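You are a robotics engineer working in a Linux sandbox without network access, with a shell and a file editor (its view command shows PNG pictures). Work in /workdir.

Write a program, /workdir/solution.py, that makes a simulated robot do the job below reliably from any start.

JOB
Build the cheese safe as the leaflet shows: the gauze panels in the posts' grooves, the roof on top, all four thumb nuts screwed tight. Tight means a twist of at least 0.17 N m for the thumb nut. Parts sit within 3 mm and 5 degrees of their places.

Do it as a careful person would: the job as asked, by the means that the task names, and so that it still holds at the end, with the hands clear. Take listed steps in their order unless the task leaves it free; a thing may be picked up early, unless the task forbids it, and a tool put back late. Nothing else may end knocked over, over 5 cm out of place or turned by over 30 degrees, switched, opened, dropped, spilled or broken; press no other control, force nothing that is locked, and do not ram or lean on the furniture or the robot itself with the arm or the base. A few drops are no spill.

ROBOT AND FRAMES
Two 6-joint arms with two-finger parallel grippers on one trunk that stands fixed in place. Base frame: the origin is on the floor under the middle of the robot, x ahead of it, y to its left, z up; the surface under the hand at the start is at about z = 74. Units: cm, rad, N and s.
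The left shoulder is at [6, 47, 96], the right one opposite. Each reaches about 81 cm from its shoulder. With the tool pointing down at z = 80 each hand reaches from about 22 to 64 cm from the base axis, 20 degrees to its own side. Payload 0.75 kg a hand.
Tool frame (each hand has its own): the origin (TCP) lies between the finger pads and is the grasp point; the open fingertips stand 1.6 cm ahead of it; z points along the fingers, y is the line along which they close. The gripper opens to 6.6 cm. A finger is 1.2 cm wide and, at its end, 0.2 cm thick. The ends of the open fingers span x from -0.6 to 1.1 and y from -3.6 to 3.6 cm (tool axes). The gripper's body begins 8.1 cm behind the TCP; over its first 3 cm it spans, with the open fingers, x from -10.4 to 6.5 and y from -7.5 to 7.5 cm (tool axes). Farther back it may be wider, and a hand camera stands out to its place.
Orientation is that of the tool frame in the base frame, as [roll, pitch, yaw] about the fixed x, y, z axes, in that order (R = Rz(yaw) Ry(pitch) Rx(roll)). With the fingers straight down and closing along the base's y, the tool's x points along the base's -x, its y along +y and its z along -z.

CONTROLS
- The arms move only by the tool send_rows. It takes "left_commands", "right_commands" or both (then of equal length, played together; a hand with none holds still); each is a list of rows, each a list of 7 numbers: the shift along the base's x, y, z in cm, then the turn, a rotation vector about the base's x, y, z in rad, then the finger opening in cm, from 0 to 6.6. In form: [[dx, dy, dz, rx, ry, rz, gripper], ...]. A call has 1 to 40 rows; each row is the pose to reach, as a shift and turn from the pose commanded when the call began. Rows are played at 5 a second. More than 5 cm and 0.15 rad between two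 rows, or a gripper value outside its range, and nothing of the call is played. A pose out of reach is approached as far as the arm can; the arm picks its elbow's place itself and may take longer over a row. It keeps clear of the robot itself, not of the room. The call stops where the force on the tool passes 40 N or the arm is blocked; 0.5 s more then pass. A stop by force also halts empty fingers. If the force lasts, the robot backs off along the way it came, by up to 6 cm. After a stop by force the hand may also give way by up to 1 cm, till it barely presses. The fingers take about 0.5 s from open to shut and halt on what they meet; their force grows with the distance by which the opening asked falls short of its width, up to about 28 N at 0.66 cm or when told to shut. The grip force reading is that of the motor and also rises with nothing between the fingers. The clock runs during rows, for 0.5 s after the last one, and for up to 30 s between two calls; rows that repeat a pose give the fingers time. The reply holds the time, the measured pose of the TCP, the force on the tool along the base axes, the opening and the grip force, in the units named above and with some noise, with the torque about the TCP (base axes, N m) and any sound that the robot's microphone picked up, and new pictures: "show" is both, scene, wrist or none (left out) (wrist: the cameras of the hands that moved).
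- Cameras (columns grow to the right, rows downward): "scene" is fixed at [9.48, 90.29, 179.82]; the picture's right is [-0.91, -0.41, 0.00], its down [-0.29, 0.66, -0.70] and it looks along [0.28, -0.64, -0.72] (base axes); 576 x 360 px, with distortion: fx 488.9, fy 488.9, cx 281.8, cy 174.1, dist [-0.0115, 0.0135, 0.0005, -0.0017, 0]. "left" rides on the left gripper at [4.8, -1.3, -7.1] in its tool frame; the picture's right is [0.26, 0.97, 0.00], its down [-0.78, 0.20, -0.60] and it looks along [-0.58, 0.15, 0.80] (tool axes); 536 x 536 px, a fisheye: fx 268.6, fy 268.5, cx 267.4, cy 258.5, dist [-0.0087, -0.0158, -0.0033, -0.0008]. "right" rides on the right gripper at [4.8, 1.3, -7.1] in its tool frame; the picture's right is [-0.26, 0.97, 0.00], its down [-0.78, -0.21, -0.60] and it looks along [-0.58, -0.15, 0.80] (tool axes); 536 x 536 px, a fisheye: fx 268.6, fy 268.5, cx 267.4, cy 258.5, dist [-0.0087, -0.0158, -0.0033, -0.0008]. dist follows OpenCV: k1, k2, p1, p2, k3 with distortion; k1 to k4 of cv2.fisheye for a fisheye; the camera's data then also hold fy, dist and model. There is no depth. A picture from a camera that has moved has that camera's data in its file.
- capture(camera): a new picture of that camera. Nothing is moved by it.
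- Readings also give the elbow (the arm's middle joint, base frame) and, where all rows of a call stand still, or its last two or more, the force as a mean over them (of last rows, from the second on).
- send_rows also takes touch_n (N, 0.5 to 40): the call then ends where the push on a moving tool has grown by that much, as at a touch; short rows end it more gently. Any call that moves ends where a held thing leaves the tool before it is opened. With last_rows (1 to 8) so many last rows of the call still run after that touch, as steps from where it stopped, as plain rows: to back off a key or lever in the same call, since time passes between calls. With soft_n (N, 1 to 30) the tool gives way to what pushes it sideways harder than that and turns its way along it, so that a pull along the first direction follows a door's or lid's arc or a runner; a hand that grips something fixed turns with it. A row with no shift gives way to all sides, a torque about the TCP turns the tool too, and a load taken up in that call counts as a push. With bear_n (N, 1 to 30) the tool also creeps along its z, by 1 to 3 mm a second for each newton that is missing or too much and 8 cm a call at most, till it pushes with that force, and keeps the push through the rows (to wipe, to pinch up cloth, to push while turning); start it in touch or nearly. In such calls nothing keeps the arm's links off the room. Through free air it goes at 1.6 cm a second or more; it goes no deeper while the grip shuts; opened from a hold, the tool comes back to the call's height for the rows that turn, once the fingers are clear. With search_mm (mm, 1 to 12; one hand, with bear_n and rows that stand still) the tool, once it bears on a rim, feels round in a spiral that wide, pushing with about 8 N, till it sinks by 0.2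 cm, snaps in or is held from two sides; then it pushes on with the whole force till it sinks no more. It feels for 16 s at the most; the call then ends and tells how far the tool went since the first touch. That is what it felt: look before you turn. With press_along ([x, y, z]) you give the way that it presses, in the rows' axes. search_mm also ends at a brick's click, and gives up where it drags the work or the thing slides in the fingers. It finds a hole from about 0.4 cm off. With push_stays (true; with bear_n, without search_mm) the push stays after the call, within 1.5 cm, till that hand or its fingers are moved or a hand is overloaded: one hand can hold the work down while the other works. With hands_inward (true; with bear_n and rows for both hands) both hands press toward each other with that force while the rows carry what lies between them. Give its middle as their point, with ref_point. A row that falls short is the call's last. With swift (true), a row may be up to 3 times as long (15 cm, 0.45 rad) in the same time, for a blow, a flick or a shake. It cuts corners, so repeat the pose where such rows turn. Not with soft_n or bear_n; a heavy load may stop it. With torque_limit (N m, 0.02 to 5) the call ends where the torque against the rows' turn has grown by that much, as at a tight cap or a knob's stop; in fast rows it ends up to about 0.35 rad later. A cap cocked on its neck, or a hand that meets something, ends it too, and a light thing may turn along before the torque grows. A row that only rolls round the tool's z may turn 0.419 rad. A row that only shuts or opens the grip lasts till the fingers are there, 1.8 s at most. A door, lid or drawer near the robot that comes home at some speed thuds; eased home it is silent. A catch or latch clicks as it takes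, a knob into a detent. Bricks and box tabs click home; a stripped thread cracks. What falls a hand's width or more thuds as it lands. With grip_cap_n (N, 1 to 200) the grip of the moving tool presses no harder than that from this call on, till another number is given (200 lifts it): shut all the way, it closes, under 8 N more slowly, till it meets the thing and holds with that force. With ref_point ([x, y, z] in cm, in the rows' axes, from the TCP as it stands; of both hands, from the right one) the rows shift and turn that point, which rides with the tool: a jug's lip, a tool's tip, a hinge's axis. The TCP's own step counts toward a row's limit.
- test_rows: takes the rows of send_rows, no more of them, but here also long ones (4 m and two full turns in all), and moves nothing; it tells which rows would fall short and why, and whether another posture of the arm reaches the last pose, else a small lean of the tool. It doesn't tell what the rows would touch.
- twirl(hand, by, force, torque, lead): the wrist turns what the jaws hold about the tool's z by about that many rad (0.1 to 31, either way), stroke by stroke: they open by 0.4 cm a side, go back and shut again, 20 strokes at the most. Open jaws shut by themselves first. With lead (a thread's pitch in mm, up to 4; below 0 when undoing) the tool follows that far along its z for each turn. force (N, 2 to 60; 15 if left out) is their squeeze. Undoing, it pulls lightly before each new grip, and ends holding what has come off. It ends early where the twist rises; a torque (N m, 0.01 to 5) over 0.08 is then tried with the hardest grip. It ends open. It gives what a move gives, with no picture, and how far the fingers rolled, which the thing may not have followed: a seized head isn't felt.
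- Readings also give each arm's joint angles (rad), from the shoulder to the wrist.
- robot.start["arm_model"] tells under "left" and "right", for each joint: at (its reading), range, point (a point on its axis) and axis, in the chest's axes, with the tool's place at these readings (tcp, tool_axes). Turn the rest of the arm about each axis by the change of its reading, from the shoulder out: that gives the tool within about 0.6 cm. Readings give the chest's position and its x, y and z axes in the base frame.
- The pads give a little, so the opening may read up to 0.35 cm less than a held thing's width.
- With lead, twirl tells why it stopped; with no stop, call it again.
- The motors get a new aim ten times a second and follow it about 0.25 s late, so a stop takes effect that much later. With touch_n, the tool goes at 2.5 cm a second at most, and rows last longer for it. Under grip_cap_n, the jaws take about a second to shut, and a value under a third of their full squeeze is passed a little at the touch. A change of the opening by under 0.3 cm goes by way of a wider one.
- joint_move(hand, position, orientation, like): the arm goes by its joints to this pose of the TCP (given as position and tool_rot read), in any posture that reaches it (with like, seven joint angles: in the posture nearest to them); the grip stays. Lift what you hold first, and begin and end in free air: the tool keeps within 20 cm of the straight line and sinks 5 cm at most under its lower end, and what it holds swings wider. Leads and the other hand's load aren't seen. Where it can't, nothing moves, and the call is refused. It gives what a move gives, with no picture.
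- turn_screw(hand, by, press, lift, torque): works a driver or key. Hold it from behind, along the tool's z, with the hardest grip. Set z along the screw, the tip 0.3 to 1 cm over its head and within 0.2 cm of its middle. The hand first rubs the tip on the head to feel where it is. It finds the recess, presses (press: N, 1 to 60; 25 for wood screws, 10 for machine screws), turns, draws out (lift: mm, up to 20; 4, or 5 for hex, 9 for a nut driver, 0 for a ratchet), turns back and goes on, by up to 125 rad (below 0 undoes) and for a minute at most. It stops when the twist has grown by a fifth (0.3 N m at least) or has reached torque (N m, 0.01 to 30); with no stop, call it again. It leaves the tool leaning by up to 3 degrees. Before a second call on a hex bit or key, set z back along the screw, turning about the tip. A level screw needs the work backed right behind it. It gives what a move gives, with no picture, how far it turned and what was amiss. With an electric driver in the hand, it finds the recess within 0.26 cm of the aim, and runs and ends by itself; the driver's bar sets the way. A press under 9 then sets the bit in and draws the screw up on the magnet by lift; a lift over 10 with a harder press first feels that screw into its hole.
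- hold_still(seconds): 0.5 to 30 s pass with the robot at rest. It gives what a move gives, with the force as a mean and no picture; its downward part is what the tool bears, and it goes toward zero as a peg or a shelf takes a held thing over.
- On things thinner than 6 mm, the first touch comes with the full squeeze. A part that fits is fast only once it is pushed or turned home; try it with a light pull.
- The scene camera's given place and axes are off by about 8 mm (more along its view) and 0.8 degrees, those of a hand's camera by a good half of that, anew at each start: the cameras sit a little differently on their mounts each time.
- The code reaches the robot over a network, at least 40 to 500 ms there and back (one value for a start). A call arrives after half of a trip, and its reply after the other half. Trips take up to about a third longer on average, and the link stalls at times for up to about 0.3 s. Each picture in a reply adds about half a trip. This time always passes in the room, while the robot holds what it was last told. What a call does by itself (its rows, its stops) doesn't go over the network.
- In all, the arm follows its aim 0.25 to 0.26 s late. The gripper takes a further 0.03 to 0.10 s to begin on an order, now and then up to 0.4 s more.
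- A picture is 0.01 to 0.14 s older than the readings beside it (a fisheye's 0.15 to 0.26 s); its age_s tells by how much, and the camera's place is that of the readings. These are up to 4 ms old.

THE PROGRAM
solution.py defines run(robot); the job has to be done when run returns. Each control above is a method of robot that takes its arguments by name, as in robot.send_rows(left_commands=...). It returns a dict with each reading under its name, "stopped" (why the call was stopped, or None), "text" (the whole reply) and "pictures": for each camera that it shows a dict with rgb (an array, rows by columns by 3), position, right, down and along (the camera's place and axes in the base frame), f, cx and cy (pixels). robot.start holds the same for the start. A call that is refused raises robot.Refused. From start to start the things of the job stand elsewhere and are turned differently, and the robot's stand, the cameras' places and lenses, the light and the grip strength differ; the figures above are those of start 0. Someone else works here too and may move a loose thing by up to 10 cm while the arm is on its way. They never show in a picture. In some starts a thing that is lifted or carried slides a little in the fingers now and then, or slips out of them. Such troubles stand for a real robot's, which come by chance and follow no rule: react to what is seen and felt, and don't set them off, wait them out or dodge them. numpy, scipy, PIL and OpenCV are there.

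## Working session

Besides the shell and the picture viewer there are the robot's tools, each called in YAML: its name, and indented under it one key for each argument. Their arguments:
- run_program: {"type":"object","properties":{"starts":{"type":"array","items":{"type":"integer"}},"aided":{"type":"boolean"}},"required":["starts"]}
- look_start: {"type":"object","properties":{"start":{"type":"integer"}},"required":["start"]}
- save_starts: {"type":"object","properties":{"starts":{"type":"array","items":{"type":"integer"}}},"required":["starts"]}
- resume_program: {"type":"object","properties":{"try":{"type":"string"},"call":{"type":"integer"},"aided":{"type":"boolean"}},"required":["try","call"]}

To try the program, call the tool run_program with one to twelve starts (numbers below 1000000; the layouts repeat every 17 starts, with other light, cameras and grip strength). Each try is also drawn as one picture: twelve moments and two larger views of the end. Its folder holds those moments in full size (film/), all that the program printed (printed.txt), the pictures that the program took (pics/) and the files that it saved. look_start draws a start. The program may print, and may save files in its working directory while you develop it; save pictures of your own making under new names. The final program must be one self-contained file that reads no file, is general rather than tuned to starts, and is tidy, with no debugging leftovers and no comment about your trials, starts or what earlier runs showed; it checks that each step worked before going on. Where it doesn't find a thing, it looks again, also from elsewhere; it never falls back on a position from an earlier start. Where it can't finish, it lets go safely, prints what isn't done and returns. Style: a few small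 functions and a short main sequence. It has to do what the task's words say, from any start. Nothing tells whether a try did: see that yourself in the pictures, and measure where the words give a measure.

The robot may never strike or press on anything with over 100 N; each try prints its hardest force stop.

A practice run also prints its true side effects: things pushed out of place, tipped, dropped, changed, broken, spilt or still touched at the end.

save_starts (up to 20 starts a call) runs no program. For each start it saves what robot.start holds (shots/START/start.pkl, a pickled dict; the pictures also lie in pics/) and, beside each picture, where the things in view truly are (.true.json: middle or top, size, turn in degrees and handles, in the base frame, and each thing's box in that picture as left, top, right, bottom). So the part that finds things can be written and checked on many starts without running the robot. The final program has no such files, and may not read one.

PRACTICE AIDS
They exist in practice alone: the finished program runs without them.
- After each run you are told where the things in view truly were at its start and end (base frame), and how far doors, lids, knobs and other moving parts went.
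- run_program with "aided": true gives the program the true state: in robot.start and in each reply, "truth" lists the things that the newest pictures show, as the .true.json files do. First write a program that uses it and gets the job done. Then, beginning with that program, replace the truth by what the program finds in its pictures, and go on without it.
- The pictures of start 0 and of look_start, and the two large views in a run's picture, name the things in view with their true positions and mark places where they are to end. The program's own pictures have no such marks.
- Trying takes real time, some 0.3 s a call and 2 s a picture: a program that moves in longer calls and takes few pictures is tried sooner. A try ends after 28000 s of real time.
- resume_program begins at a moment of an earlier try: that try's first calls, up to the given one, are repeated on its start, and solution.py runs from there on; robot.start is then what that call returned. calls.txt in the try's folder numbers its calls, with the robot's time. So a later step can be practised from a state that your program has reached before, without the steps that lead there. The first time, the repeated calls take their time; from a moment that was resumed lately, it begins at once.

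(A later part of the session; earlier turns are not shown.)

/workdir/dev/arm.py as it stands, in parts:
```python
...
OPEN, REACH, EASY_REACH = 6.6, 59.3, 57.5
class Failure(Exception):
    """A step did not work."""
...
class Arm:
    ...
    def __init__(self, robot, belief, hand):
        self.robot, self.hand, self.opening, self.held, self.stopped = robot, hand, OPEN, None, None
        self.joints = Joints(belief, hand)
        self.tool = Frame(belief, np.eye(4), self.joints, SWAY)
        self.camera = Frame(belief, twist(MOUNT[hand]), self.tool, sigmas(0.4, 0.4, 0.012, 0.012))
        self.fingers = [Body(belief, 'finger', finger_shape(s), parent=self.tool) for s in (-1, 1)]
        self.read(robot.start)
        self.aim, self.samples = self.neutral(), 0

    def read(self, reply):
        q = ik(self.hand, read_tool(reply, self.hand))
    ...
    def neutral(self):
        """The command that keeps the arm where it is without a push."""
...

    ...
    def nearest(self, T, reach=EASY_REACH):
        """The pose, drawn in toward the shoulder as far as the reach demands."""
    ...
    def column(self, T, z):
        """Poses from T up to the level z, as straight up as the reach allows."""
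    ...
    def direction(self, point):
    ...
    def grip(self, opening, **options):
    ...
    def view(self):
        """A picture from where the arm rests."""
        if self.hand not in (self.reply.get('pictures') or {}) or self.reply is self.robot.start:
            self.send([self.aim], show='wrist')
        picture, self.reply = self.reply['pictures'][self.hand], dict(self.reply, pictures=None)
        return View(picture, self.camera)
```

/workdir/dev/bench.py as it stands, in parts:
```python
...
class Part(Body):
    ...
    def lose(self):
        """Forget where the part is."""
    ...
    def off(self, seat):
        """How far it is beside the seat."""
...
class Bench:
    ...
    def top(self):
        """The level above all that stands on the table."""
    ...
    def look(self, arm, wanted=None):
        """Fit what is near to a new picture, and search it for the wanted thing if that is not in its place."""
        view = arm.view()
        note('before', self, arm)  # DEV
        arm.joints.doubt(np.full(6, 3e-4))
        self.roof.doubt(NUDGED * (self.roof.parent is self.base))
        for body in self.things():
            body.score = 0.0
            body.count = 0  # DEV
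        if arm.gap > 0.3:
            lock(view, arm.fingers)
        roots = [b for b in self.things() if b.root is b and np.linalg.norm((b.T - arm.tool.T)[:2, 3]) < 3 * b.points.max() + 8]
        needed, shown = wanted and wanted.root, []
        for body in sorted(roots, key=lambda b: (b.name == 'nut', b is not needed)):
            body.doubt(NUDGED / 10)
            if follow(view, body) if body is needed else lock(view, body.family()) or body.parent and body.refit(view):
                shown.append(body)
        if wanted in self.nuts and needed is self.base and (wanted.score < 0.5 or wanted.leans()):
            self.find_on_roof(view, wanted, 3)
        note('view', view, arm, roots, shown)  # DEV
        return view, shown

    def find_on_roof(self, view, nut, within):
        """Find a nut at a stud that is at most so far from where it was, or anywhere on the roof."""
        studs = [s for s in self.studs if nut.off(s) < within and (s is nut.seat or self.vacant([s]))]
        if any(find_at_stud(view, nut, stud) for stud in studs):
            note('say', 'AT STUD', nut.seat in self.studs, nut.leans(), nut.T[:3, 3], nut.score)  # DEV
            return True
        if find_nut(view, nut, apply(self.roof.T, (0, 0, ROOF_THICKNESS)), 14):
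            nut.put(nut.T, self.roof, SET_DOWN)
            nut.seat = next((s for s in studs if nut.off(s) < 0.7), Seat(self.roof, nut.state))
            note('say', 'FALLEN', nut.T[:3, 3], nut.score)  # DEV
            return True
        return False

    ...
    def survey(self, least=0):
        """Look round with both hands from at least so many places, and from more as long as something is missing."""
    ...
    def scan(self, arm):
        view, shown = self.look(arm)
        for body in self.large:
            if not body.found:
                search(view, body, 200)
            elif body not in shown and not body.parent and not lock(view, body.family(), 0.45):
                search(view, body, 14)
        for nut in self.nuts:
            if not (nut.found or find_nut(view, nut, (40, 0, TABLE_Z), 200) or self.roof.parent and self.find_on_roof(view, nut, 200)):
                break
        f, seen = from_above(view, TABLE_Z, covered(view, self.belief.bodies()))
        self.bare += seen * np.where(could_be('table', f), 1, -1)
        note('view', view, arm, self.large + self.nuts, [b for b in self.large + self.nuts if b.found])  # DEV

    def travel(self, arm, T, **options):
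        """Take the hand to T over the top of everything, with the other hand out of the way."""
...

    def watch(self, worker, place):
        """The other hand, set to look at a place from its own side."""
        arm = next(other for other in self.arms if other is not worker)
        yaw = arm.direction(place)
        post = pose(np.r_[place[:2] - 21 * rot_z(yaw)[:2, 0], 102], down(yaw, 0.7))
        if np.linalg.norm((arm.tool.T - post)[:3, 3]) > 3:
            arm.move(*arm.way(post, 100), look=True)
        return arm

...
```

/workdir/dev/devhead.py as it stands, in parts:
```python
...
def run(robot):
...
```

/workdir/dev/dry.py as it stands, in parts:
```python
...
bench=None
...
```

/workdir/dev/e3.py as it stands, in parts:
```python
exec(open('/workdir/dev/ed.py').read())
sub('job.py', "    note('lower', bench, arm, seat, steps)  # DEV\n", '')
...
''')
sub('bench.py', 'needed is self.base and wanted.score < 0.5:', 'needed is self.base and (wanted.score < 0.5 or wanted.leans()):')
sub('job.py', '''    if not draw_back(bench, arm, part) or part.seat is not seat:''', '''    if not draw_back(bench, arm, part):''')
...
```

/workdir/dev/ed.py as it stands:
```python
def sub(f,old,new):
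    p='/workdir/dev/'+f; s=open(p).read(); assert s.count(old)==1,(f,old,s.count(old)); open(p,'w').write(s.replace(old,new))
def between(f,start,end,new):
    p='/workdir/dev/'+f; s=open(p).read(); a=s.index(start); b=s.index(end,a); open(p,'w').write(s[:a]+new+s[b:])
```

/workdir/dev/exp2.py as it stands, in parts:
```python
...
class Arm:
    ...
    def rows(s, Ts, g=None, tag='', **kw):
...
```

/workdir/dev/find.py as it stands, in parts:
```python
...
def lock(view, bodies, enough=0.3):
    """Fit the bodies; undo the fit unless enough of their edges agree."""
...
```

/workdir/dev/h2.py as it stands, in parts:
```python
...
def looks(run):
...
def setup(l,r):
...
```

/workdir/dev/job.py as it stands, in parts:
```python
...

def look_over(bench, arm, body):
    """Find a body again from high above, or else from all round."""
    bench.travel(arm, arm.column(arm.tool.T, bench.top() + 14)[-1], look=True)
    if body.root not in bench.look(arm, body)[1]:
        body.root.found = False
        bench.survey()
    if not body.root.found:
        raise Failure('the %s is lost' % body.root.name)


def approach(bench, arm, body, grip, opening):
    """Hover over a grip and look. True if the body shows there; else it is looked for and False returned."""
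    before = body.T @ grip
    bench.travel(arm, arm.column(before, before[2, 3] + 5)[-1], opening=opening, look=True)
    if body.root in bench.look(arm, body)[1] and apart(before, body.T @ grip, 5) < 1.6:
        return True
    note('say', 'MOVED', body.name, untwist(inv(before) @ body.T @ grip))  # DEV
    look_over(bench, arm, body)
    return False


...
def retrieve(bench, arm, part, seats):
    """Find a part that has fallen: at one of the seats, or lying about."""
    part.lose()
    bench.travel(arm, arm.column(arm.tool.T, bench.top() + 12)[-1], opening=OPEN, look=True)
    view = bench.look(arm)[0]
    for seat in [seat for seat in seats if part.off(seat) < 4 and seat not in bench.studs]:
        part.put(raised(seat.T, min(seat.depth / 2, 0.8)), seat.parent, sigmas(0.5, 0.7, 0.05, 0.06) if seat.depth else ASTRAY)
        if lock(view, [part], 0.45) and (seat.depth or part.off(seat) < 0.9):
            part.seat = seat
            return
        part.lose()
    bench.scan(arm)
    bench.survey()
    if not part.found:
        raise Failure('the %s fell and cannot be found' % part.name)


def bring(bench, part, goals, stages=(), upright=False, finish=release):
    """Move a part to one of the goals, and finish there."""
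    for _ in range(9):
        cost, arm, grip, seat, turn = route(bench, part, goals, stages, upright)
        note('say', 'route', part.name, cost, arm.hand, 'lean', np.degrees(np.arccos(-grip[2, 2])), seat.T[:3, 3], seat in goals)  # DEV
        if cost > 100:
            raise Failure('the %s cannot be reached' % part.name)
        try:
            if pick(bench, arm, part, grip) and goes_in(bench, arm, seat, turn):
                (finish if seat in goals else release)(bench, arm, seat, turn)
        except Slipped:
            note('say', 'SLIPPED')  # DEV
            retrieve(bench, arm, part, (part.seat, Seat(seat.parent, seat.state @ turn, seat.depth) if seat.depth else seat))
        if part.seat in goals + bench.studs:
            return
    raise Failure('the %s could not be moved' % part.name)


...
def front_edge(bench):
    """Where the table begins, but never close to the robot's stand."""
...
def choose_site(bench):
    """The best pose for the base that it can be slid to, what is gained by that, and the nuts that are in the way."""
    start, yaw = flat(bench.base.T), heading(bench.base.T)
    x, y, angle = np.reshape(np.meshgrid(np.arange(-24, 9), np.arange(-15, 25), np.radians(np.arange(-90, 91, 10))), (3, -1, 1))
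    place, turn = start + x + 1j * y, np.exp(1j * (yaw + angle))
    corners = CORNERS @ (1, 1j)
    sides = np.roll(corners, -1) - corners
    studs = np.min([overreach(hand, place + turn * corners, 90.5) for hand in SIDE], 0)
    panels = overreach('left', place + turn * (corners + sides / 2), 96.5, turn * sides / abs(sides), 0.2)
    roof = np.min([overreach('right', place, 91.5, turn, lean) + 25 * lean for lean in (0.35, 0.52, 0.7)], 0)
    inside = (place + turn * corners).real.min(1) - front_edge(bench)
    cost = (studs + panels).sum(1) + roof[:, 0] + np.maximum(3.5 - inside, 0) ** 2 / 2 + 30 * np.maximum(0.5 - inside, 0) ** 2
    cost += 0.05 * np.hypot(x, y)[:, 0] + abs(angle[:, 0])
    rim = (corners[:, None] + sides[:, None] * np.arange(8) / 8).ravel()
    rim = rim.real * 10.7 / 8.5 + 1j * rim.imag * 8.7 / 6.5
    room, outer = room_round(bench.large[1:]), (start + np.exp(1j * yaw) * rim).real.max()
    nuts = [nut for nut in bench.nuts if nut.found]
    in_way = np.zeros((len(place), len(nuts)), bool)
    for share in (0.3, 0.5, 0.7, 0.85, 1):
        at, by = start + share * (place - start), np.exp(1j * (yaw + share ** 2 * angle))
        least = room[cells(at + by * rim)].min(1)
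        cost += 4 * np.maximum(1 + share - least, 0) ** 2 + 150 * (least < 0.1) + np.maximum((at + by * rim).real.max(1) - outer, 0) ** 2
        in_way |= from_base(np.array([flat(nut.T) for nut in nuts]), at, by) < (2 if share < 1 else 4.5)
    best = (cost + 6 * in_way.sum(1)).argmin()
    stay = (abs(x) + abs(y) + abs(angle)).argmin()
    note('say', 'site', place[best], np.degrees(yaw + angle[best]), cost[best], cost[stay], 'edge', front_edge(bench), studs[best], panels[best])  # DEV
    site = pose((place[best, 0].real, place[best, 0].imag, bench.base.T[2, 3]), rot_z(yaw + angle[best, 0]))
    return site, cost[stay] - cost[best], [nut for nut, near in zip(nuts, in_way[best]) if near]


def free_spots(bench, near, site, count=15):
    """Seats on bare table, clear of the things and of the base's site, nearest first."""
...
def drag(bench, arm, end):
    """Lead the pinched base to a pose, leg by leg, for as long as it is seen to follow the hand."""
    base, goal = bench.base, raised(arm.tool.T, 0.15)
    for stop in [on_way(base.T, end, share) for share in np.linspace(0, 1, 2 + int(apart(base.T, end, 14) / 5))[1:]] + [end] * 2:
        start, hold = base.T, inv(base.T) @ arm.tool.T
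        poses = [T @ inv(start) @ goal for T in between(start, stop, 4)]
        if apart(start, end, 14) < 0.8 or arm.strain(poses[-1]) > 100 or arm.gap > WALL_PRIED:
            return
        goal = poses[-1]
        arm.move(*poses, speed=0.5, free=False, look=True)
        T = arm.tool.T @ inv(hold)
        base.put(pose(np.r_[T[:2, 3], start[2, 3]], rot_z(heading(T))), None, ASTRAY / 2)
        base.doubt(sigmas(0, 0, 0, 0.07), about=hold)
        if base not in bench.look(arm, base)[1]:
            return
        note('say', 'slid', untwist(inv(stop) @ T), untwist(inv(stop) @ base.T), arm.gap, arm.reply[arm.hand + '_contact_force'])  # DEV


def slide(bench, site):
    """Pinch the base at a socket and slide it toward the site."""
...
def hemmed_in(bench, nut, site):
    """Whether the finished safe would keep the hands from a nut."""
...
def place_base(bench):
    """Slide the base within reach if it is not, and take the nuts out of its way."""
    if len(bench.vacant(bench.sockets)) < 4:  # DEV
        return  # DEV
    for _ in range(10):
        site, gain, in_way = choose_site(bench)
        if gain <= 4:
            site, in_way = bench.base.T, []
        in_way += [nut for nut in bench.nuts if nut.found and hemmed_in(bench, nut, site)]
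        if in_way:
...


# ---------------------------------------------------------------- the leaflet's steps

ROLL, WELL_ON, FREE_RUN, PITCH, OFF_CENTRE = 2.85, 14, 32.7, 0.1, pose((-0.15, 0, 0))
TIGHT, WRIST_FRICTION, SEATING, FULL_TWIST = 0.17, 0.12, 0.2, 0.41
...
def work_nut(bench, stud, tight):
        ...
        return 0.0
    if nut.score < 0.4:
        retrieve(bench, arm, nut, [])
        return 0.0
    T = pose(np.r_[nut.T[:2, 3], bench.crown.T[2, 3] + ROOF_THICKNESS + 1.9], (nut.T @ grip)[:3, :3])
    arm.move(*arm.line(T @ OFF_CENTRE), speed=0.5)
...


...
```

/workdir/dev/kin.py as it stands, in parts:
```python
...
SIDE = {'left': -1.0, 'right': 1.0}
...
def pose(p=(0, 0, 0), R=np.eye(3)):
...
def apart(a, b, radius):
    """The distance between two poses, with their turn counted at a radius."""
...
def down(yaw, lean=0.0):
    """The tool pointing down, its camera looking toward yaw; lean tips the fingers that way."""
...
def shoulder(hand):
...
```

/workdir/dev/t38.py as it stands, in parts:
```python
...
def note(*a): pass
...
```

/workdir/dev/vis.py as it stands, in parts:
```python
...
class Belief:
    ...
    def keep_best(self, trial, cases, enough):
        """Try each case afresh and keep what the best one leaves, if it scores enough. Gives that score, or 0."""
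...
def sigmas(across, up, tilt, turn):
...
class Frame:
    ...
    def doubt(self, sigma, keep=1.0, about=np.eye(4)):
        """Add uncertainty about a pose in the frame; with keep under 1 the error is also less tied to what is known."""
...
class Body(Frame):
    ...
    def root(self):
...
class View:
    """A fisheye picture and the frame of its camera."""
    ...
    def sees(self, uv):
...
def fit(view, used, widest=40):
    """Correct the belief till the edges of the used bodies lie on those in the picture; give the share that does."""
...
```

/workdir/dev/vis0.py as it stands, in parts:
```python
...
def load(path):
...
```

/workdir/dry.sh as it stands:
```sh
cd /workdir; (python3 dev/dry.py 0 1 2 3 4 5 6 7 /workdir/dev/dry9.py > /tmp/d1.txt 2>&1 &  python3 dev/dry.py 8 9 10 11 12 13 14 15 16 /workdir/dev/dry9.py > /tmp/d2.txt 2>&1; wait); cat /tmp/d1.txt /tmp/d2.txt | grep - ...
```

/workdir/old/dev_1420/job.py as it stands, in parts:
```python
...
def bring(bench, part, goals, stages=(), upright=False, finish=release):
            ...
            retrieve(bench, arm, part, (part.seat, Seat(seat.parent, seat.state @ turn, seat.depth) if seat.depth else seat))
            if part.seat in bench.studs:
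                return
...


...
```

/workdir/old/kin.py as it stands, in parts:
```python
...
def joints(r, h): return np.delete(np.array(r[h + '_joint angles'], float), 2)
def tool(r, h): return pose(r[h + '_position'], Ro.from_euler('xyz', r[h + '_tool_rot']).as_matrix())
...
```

View /workdir/pics/m.png

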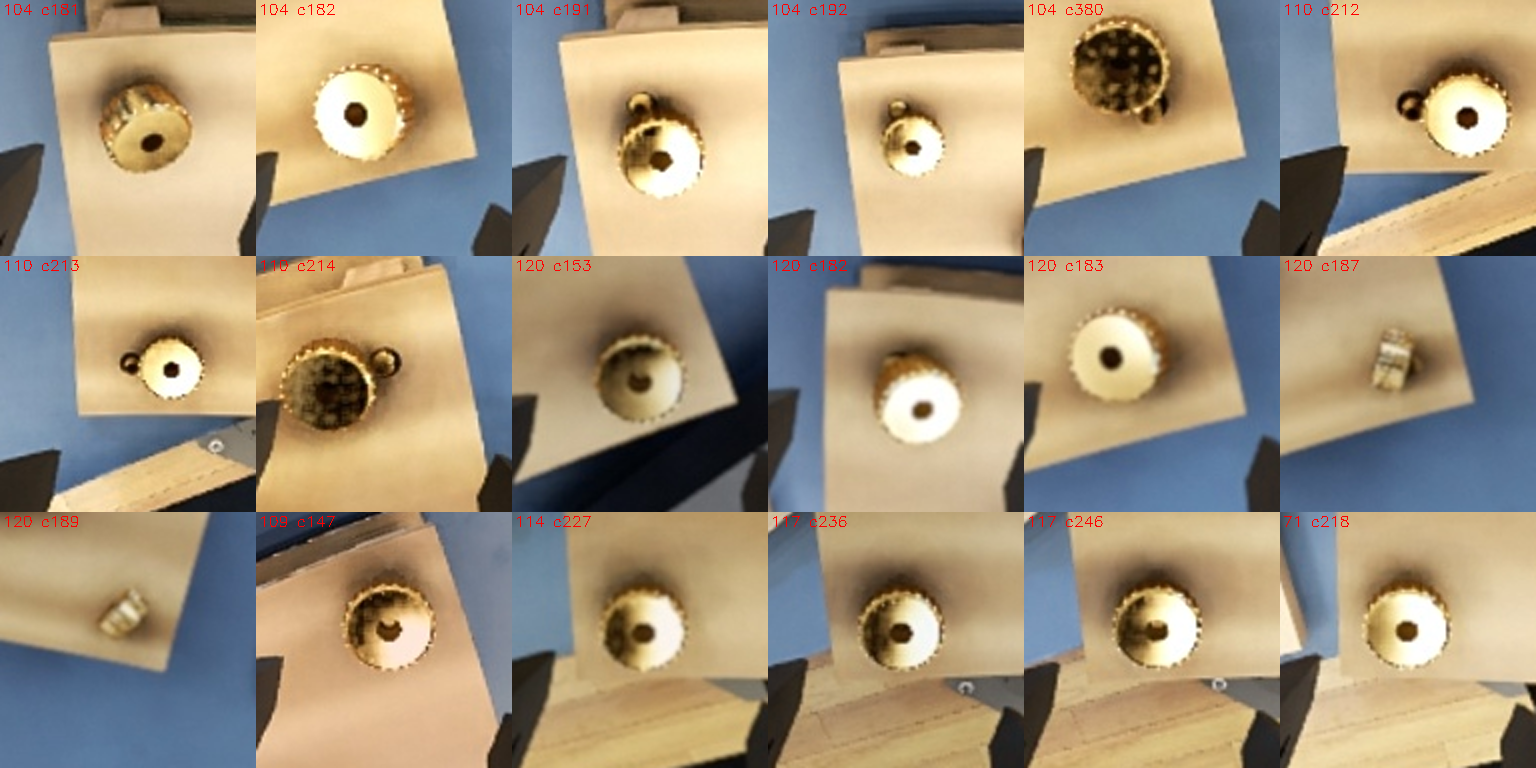

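```bash
cd /workdir; python3 dev/mont.py runs/036_start116/v009.jpg runs/036_start74/v018.jpg runs/036_start74/v028.jpg runs/036_start73/v120.jpg runs/036_start73/v123.jpg $(ls runs/036_start113/v*.jpg | tail -1) -c 3 -s 0.62; sed -n '/^c155 t560 route/,/^c173/p' runs/036_start109/trace.txt | cut -c1-170 | head -8
```

```text
c155 t560 route nut 31.44 right lean 30.00 [27.35  9.86 86.83] False
c157 t569   view r fing 0.70 (nut:0.62/79) LOST()
c159 t573 pick nut right [-0.30 0.10 -0.34|-1 -6 -3] 0.00
c161 t577   view r fing 0.92 LOST() LOST(nut:0.00/44) LOST()
c163 t585   view l fing 0.96 (post:0.80/10 post:0.50/10 post:0.50/10 post:0.60/10 roof:0.82/168) (post holder:0.96/53) (panel holder:0.98/103)
c163 t585   view l fing 0.96 (post:0.80/10 post:0.50/10 post:0.50/10 post:0.60/10 roof:0.82/168) (panel holder:0.98/103) (roof:0.82/168) (post holder:0.96/53) () () LOST(
c164 t593   view l fing 0.90 (base:0.48/21 post:0.00/12 roof:0.62/13) (post holder:0.98/127) (panel holder:1.00/76)
c164 t593   view l fing 0.90 (base:0.48/21 post:0.00/12 roof:0.62/13) (panel holder:1.00/76) (roof:0.62/13) (post holder:0.98/127) () () LOST(nut:0.00/12) ()
```

View /workdir/pics/m.png

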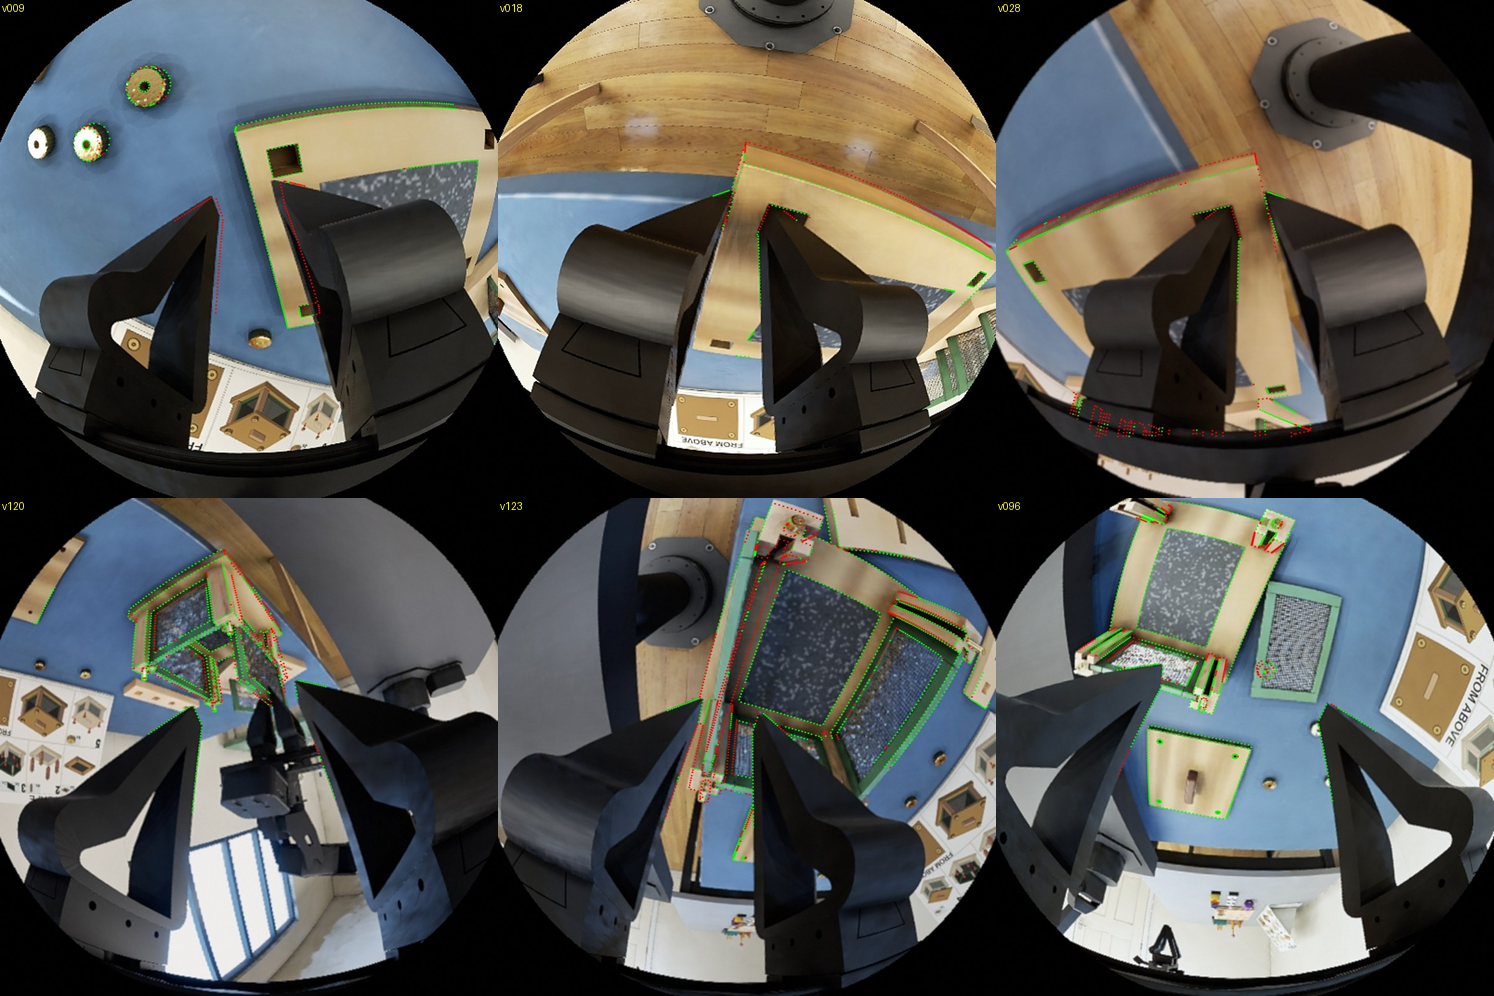

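```bash
cd /workdir; cat > dev/t39.py <<'EOF'
exec(open('/workdir/dev/h2.py').read()); np.set_printoptions(precision=2,suppress=True)
log=[l for l in pickle.load(open('/workdir/runs/036_start74/log.pkl','rb')) if l['kind']=='call']
for k in (12,13,15,16,17,18,19,20,26,27,36,37):
    l=log[k-1]; r=l['reply']; h='left' if 'left_commands' in l['kw'] else 'right'; rows=np.array(l['kw'][h+'_commands'])
    print(k,h[0],len(rows),rows[-1],'pos',r[h+'_position'],'F',r[h+'_contact_force'],'M',r[h+'_wrist_torque'],[(x['centre'],x['yaw'],x['tilt']) for x in r.get('truth') or [] if 'base' in x['name']])
EOF
python3 dev/t39.py; for s in 113 120 115 109 110 104 111 73; do echo $s $(grep "slid \|slide " runs/036_start$s/trace.txt | awk '{ if ($3=="slide") printf "| %s ", substr($6,1,1); else { gsub(/[\[\],]/,""); n=NF; printf "%s:%.0f/%.0f ", $(n-3), sqrt($(n-2)^2+$(n-1)^2), $n } }'); done; python3 dev/mont.py runs/036_start116/v006.jpg runs/036_start116/v008.jpg runs/036_start109/v161.jpg -c 3 -s 0.62
```

```text
12 l 2 [0. 0. 0. 0. 0. 0. 0.] pos [33.37, 11.27, 77.05] F [-4.9, 6.2, 6.2] M [-0.4, -0.27, 0.02] [([44.3, 6.8, 75.0], 10.0, 0)]
13 l 7 [-1.44 -1.82  1.74 -0.02 -0.02  0.08  0.  ] pos [31.94, 10.08, 77.06] F [9.8, -9.5, -7.6] M [0.0, 0.29, 0.03] [([43.2, 6.6, 75.0], 15.0, 0)]
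15 l 12 [-0.97 -5.28  0.04  0.    0.02  0.39  0.  ] pos [28.05, 1.53, 76.97] F [-6.8, 16.3, 2.1] M [-0.51, 0.0, -0.23] [([39.6, 4.9, 75.0], 49.0, 0)]
16 l 15 [ 2.27 -5.46  0.08  0.01  0.03  0.55  0.  ] pos [29.15, -4.21, 76.9] F [-14.4, 23.4, 6.0] M [-0.24, 0.02, -0.46] [([37.5, 4.5, 75.0], 79.0, 0)]
17 l 7 [ 0.96  0.13 -0.04 -0.    0.    0.03  0.  ] pos [29.16, -4.44, 76.83] F [-18.5, 23.7, 6.6] M [-0.34, -0.24, -0.49] [([37.3, 4.4, 75.0], 80.0, 1)]
18 l 7 [ 1.12  0.39 -0.04  0.   -0.    0.    0.  ] pos [29.21, -4.53, 76.79] F [-26.5, 27.1, 8.4] M [-0.27, -0.19, -0.24] [([37.3, 4.4, 75.0], 80.0, 1)]
19 l 2 [-3.08 -1.18  0.86 -0.    0.03 -0.05  0.  ] pos [29.18, -4.56, 76.81] F [3.0, -7.3, -1.1] M [-0.25, 0.12, -0.03] [([37.2, 4.4, 75.0], 81.0, 1)]
20 l 2 [0.  0.  0.  0.  0.  0.  2.5] pos [29.18, -4.5, 76.72] F [8.0, -18.9, -0.5] M [0.46, 0.12, -0.01] [([37.2, 4.4, 75.0], 81.0, 1)]
26 r 2 [0. 0. 0. 0. 0. 0. 0.] pos [27.65, -1.91, 76.72] F [-4.0, -8.2, 5.3] M [0.37, -0.21, -0.03] [([37.2, 4.4, 75.0], 80.0, 1)]
27 r 7 [ 1.33  2.12  0.37 -0.   -0.    0.    0.  ] pos [27.72, -0.56, 76.68] F [1.6, 3.4, 2.4] M [0.09, -0.4, -0.1] [([37.6, 5.2, 75.0], 77.0, 1)]
36 r 2 [0. 0. 0. 0. 0. 0. 0.] pos [27.68, -0.21, 76.81] F [-0.4, -0.3, 5.7] M [-0.22, 0.0, -0.02] [([37.7, 5.5, 75.0], 77.0, 1)]
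37 r 6 [ 1.18  1.04  0.44  0.    0.   -0.    0.  ] pos [27.76, 0.14, 76.76] F [-17.3, -28.4, 10.1] M [0.18, -0.41, -0.17] [([37.8, 5.7, 75.0], 76.0, 1)]
113 | r 1.29:24/-8 1.38:20/-8 1.52:12/-8 1.58:10/1 1.58:20/1
120 | l 1.35:16/-9 1.35:16/-10
115 | l 1.35:18/-9 1.35:16/-9 1.36:16/-9 1.40:15/-3 | l 1.33:15/-9 1.33:14/-9 1.37:10/-11 1.43:14/-0
109 | l 1.36:9/-9 1.38:18/-8 1.35:16/-7 | l 1.35:20/-9
110 | l 1.37:13/-8 1.38:11/1 1.38:13/1 1.43:17/3
104 | l 1.35:6/3 1.35:11/2 1.46:8/5 1.60:21/2 1.85:12/6
111 | l 1.35:15/2 1.35:20/5 1.36:19/2 1.54:22/4 1.87:25/3
73 | r 1.34:18/-8 1.33:14/4 1.33:21/3
```

View /workdir/pics/m.png

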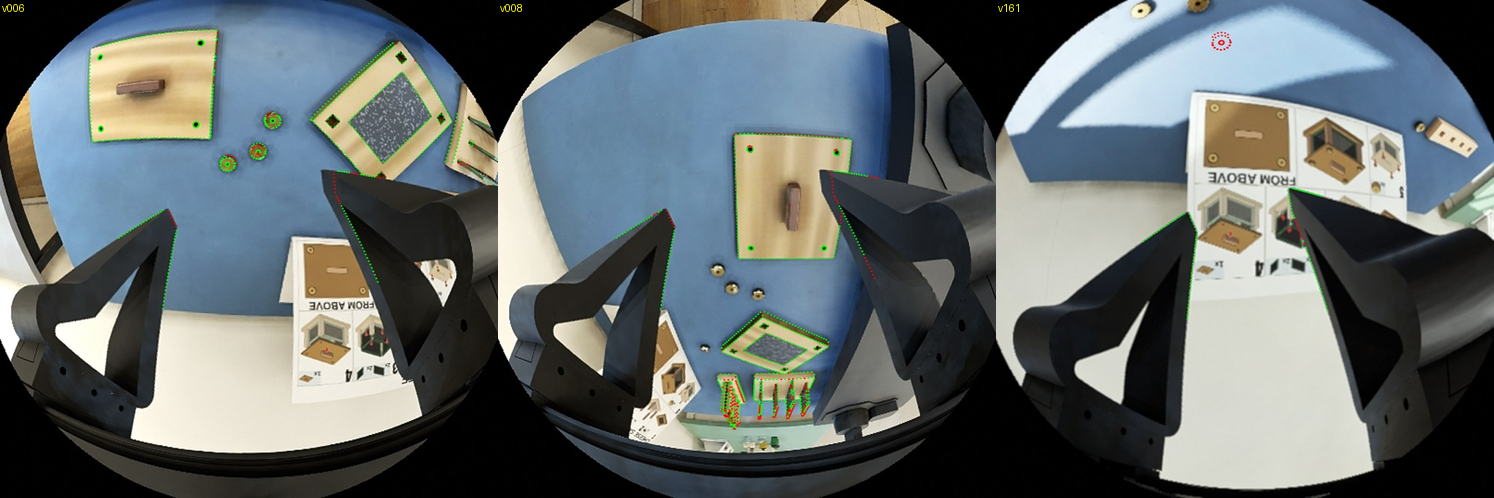

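```bash
cd /workdir; cat > dev/e4.py <<'EOF'
exec(open('/workdir/dev/ed.py').read())
sub('arm.py', '''        self.aim, self.samples = self.neutral(), 0

    def read''', '''        self.aim, self.samples, self.sighted = self.neutral(), 0, False

    def read''')
sub('arm.py', '''        return View(picture, self.camera)
''', '''        return View(picture, self.camera)

    def sight(self, view):
        """Tie the camera to the tool by fitting the fingers, from several guesses till they have once fitted well."""
        def trial(shift):
            self.camera.state = pose(shift) @ self.camera.state
            self.camera.doubt(sigmas(0.25, 0.25, 0.005, 0.005))
            self.joints.doubt(np.full(6, 0.005))
            return fit(view, self.fingers)

        score = lock(view, self.fingers)
        if not self.sighted:
            self.sighted = max(score, self.camera.belief.keep_best(trial, zip(0.4 * np.r_[np.eye(3), -np.eye(3)]), score + 0.05)) > 0.92
''')
sub('bench.py', '            lock(view, arm.fingers)\n', '            arm.sight(view)\n')
sub('bench.py', '''    def find_on_roof(self, view, nut, within):
        """Find a nut at a stud that is at most so far from where it was, or anywhere on the roof."""
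        studs = [s for s in self.studs if nut.off(s) < within and''', '''    def sees(self, arm, body):
        """Whether a new picture shows the thing that the body is part of, and the body itself if it is a nut."""
        return body.root in self.look(arm, body)[1] and (body not in self.nuts or body.score > 0.37)

    def find_on_roof(self, view, nut):
        """Find a nut at the stud where it was, or anywhere on the roof."""
        studs = [s for s in self.studs if nut.off(s) < 4 and''')
sub('bench.py', 'self.find_on_roof(view, wanted, 3)', 'self.find_on_roof(view, wanted)')
sub('bench.py', 'self.find_on_roof(view, nut, 200)', 'self.find_on_roof(view, nut)')
sub('bench.py', '''    def watch(self, worker, place):''', '''    def rise_over(self, arm, place):
        """Take the hand high up, to where its camera has a place in view."""
        lean = np.clip(np.hypot(*(place - shoulder(arm.hand))[:2]) / 50 - 1, 0, 0.5)
        T = pose(np.r_[place[:2], self.top() + 13], arm.tool.T[:3, :3] if arm.held else down(arm.direction(place), lean))
        self.travel(arm, arm.nearest(T), look=True)

    def watch(self, worker, place):''')
between('job.py', 'def look_over(', 'def approach(', '''def look_over(bench, arm, body):
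    """Find a body again from high above, or else from all round."""
    bench.rise_over(arm, body.T[:3, 3])
    if not bench.sees(arm, body):
        if body in bench.nuts:
            body.lose()
        body.root.found = False
        bench.survey()
    if not body.root.found:
        raise Failure('the %s is lost' % body.root.name)


''')
sub('job.py', 'if body.root in bench.look(arm, body)[1] and apart(', 'if bench.sees(arm, body) and apart(')
sub('job.py', '''    if nut.score < 0.4:
        retrieve(bench, arm, nut, [])
        return 0.0
''', '')
sub('job.py', '''    bench.travel(arm, arm.column(arm.tool.T, bench.top() + 12)[-1], opening=OPEN, look=True)
    view = bench.look(arm)[0]''', '''    bench.rise_over(arm, part.T[:3, 3])
    arm.grip(OPEN)
    view = bench.look(arm)[0]''')
sub('job.py', '''                (finish if seat in goals else release)(bench, arm, seat, turn)
''', '''                (finish if seat in goals else release)(bench, arm, seat, turn)
                if part.seat in goals:
                    return
''')
sub('job.py', 'if part.seat in goals + bench.studs:', 'if part.seat in bench.studs:')
# base
sub('job.py', '''    inside = (place + turn * corners).real.min(1) - front_edge(bench)
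    cost = (studs + panels).sum(1) + roof[:, 0] + np.maximum(3.5 - inside, 0) ** 2 / 2 + 30 * np.maximum(0.5 - inside, 0) ** 2
''', '''    edge = front_edge(bench)
    cost = (studs + panels).sum(1) + roof[:, 0] + np.maximum(edge + 3.5 - (place + turn * corners).real.min(1), 0) ** 2 / 2
''')
sub('job.py', '''    for share in (0.3, 0.5, 0.7, 0.85, 1):''', '''    for share in np.linspace(0.3, 1, 8):''')
sub('job.py', '''        cost += 4 * np.maximum(1 + share - least, 0) ** 2 + 150 * (least < 0.1) + np.maximum((at + by * rim).real.max(1) - outer, 0) ** 2
''', '''        cost += 3 * np.maximum(1 + share - least, 0) ** 2 + 100 * (least < 0.1) + np.maximum((at + by * rim).real.max(1) - outer, 0) ** 2 / 2
        cost += 300 * np.maximum(edge + 0.3 - (at + by * corners).real.min(1), 0) ** 2
''')
sub('job.py', '''        if base not in bench.look(arm, base)[1]:
            return
''', '''        if not bench.sees(arm, base) or arm.stopped or apart(arm.tool.T, goal, 0) > 1.2:
            note('say', 'BLOCKED')  # DEV
            return
''')
between('job.py', '''    for _ in range(10):
        site, gain''', '''

# ---------------------------------------------------------------- the leaflet''', '''    worth = 4
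    for _ in range(12):
        site, gain, in_way = choose_site(bench)
        if gain <= worth:
            site, in_way = bench.base.T, []
        in_way += [nut for nut in bench.nuts if nut.found and hemmed_in(bench, nut, site)]
        if in_way:
            bring(bench, in_way[0], free_spots(bench, in_way[0], site))
        elif gain > worth:
            slide(bench, site)
            worth *= 2
        else:
            return
    raise Failure('the base could not be brought within reach')
''')
EOF
python3 dev/e4.py; cat > dev/t40.py <<'EOF'
exec(open('/workdir/dev/h2.py').read()); np.set_printoptions(precision=2,suppress=True)
from multiprocessing import Pool
def one(run):
    out=run[:3]+run[9:]; L=looks(run)
    for h in SIDE:
        l,r=next(x for x in L if x[0]['h']==h); last=[x for x in L if x[0]['h']==h][-1]; fin=setup(*last)[1].camera.state
        b,arm=setup(l,r); v=arm.view(); s0=lock(v,arm.fingers); c0=arm.camera.state
        b,arm=setup(l,r); v=arm.view(); arm.sight(v); s1=np.mean([f.score for f in arm.fingers])
        out+=' %s %.2f'%(h[0],s0)+('>%.2f d%.2f'%(s1,apart(c0,arm.camera.state,0)) if s1>s0+.04 else '')+' e%.2f'%apart(fin,arm.camera.state,0)
    return out
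with Pool(2) as p: print(' ;'.join(p.map(one,[d.split('/')[-2] for d in sorted(glob.glob('/workdir/runs/03[56]*/log.pkl'))])))
EOF
python3 dev/t40.py; echo; echo min post scores with lean small; grep -h "post lean" runs/03[0156]_*/trace.txt | tr -d "[]'," | awk '{split($6,a,"/"); split($7,b,"/"); m=a[1]<b[1]?a[1]:b[1]; if ($5<0.27) print m}' | sort -n | awk '{v[NR]=$1} END{for(i=1;i<=16;i++) printf "%s ", v[i]; print "n=" NR}'; for w in post panel roof; do echo -n "placed $w: "; cat runs/03[0156]_*/trace.txt | awk -v w=$w '$3=="route"{k=$4} $3=="placed" && k==w {print $(NF-1)}' | sort -n | head -14 | tr '\n' ' '; echo; done; bash dry.sh
```

```text
035102 l 0.95 e0.06 r 0.98 e0.01 ;035104 l 0.99 e0.04 r 0.94 e0.05 ;035109 l 1.00 e0.04 r 1.00 e0.03 ;035110 l 0.98 e0.02 r 0.89 e0.06 ;035113 l 0.99 e0.03 r 1.00 e0.05 ;035114 l 0.99 e0.03 r 1.00 e0.03 ;035117 l 0.99 e0.03 r 0.99 e0.04 ;035120 l 0.98 e0.05 r 0.96 e0.02 ;03571 l 0.99 e0.07 r 1.00 e0.06 ;03572 l 0.96 e0.02 r 0.96 e0.03 ;036104 l 0.99 e0.04 r 0.94 e0.05 ;036109 l 1.00 e0.03 r 0.99 e0.03 ;036110 l 0.99 e0.01 r 0.90 e0.08 ;036111 l 0.96 e0.02 r 0.98 e0.02 ;036113 l 0.99 e0.04 r 1.00 e0.06 ;036115 l 1.00 e0.05 r 0.98 e0.03 ;036116 l 1.00 e0.02 r 0.79 e0.05 ;036120 l 0.98 e0.05 r 0.96 e0.02 ;03673 l 1.00 e0.06 r 0.99 e0.04 ;03674 l 1.00 e0.04 r 0.99 e0.08

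min post scores with lean small
0.26 0.26 0.33 0.35 0.35 0.38 0.38 0.40 0.41 0.41 0.41 0.41 0.43 0.43 0.43 0.43 n=93
placed post: 0.00 0.00 0.33 0.33 0.35 0.35 0.36 0.37 0.37 0.37 0.37 0.38 0.38 0.38 
placed panel: 0.04 0.07 0.58 0.61 0.62 0.62 0.62 0.64 0.64 0.64 0.64 0.64 0.65 0.65 
placed roof: 0.43 0.48 0.49 0.51 0.55 0.57 0.60 0.61 0.66 0.67 0.74 0.75 0.78 0.81 
0 (39,14,78 c45 e30) slideL0.00:5 (39,14,78 c44 e30) | t655 c229 v107 ((1.1), 'hand right c111 None') 4s
1 (33,6,72 c10 e21) slideL0.00:1 (33,6,72 c9 e21) | t630 c217 v100 ((1.5), 'hand right c105 None') 4s
2 (33,7,-106 c13 e21) slideL0.00:10 (31,7,-96 c11 e21) | t614 c213 v99 ((1.7), 'hand left c71 None') 3s
3 (35,6,74 c22 e26) slideL0.00:6 (34,6,74 c21 e26) | t623 c218 v101 ((1.3), 'hand left c5 None') 3s
4 (34,7,-105 c18 e25) slideL0.00:5 (34,7,-105 c17 e25) | t651 c227 v105 ((1.7), 'hand left c69 None') 3s
5 (34,5,82 c76 e26) slideR0.00:1 (34,5,82 c81 e26) | t697 c247 v115 ((0.8), 'hand left c56 post') 4s
Stopped, as the nut cannot be reached. Not done: the thumb nuts.
6 (40,5,80 c604 e30) slideL0.00:1 (39,6,80 c220 e30) slideR0.00:1 (39,6,80 c219 e30) | t376 c129 v66 ((1.0), 'hand left c78 None') 3s
7 (34,14,-91 c24 e26) nuR15:3 (34,14,-91 c24 e26) slideL1.12:10 (35,14,-96 c24 e26) | t679 c233 v109 ((1.8), 'hand right c112 None') 4s
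8 (33,7,-111 c11 e21) slideL0.00:6 (33,7,-111 c10 e21) | t642 c218 v102 ((1.1), 'hand left c2 None') 4s
9 (31,11,86 c17 e21) slideL0.00:8 (31,11,86 c15 e21) | t652 c228 v107 ((2.1), 'hand right c110 None') 4s
10 (34,7,74 c16 e24) slideL0.00:5 (34,7,74 c15 e24) | t614 c217 v101 ((1.6), 'hand right c109 None') 3s
11 (32,8,54 c18 e21) nuR15:2 (32,8,54 c18 e21) slideR0.00:1 (31,8,64 c13 e21) | t669 c232 v106 ((1.2), 'hand right c119 None') 4s
12 (34,6,75 c20 e26) slideL0.00:0 (34,6,75 c19 e26) | t604 c209 v96 ((0.9), 'hand left c12 None') 3s
13 (33,7,74 c11 e21) slideL4.40:28 (33,6,70 c10 e21) slideL0.00:8 (33,6,70 c10 e21) | t641 c220 v102 ((1.1), 'hand left c16 None') 4s
14 (33,7,-108 c10 e21) slideR0.33:7 (32,7,-107 c10 e21) | t616 c218 v101 ((1.5), 'hand right c135 nut') 3s
15 (39,6,77 c150 e30) slideL0.00:10 (39,6,77 c128 e30) | t668 c232 v109 ((1.0), 'hand left c78 None') 4s
16 (33,13,91 c24 e26) slideL0.00:7 (33,13,91 c22 e26) | t657 c228 v107 ((1.8), 'hand right c105 None') 3s
```

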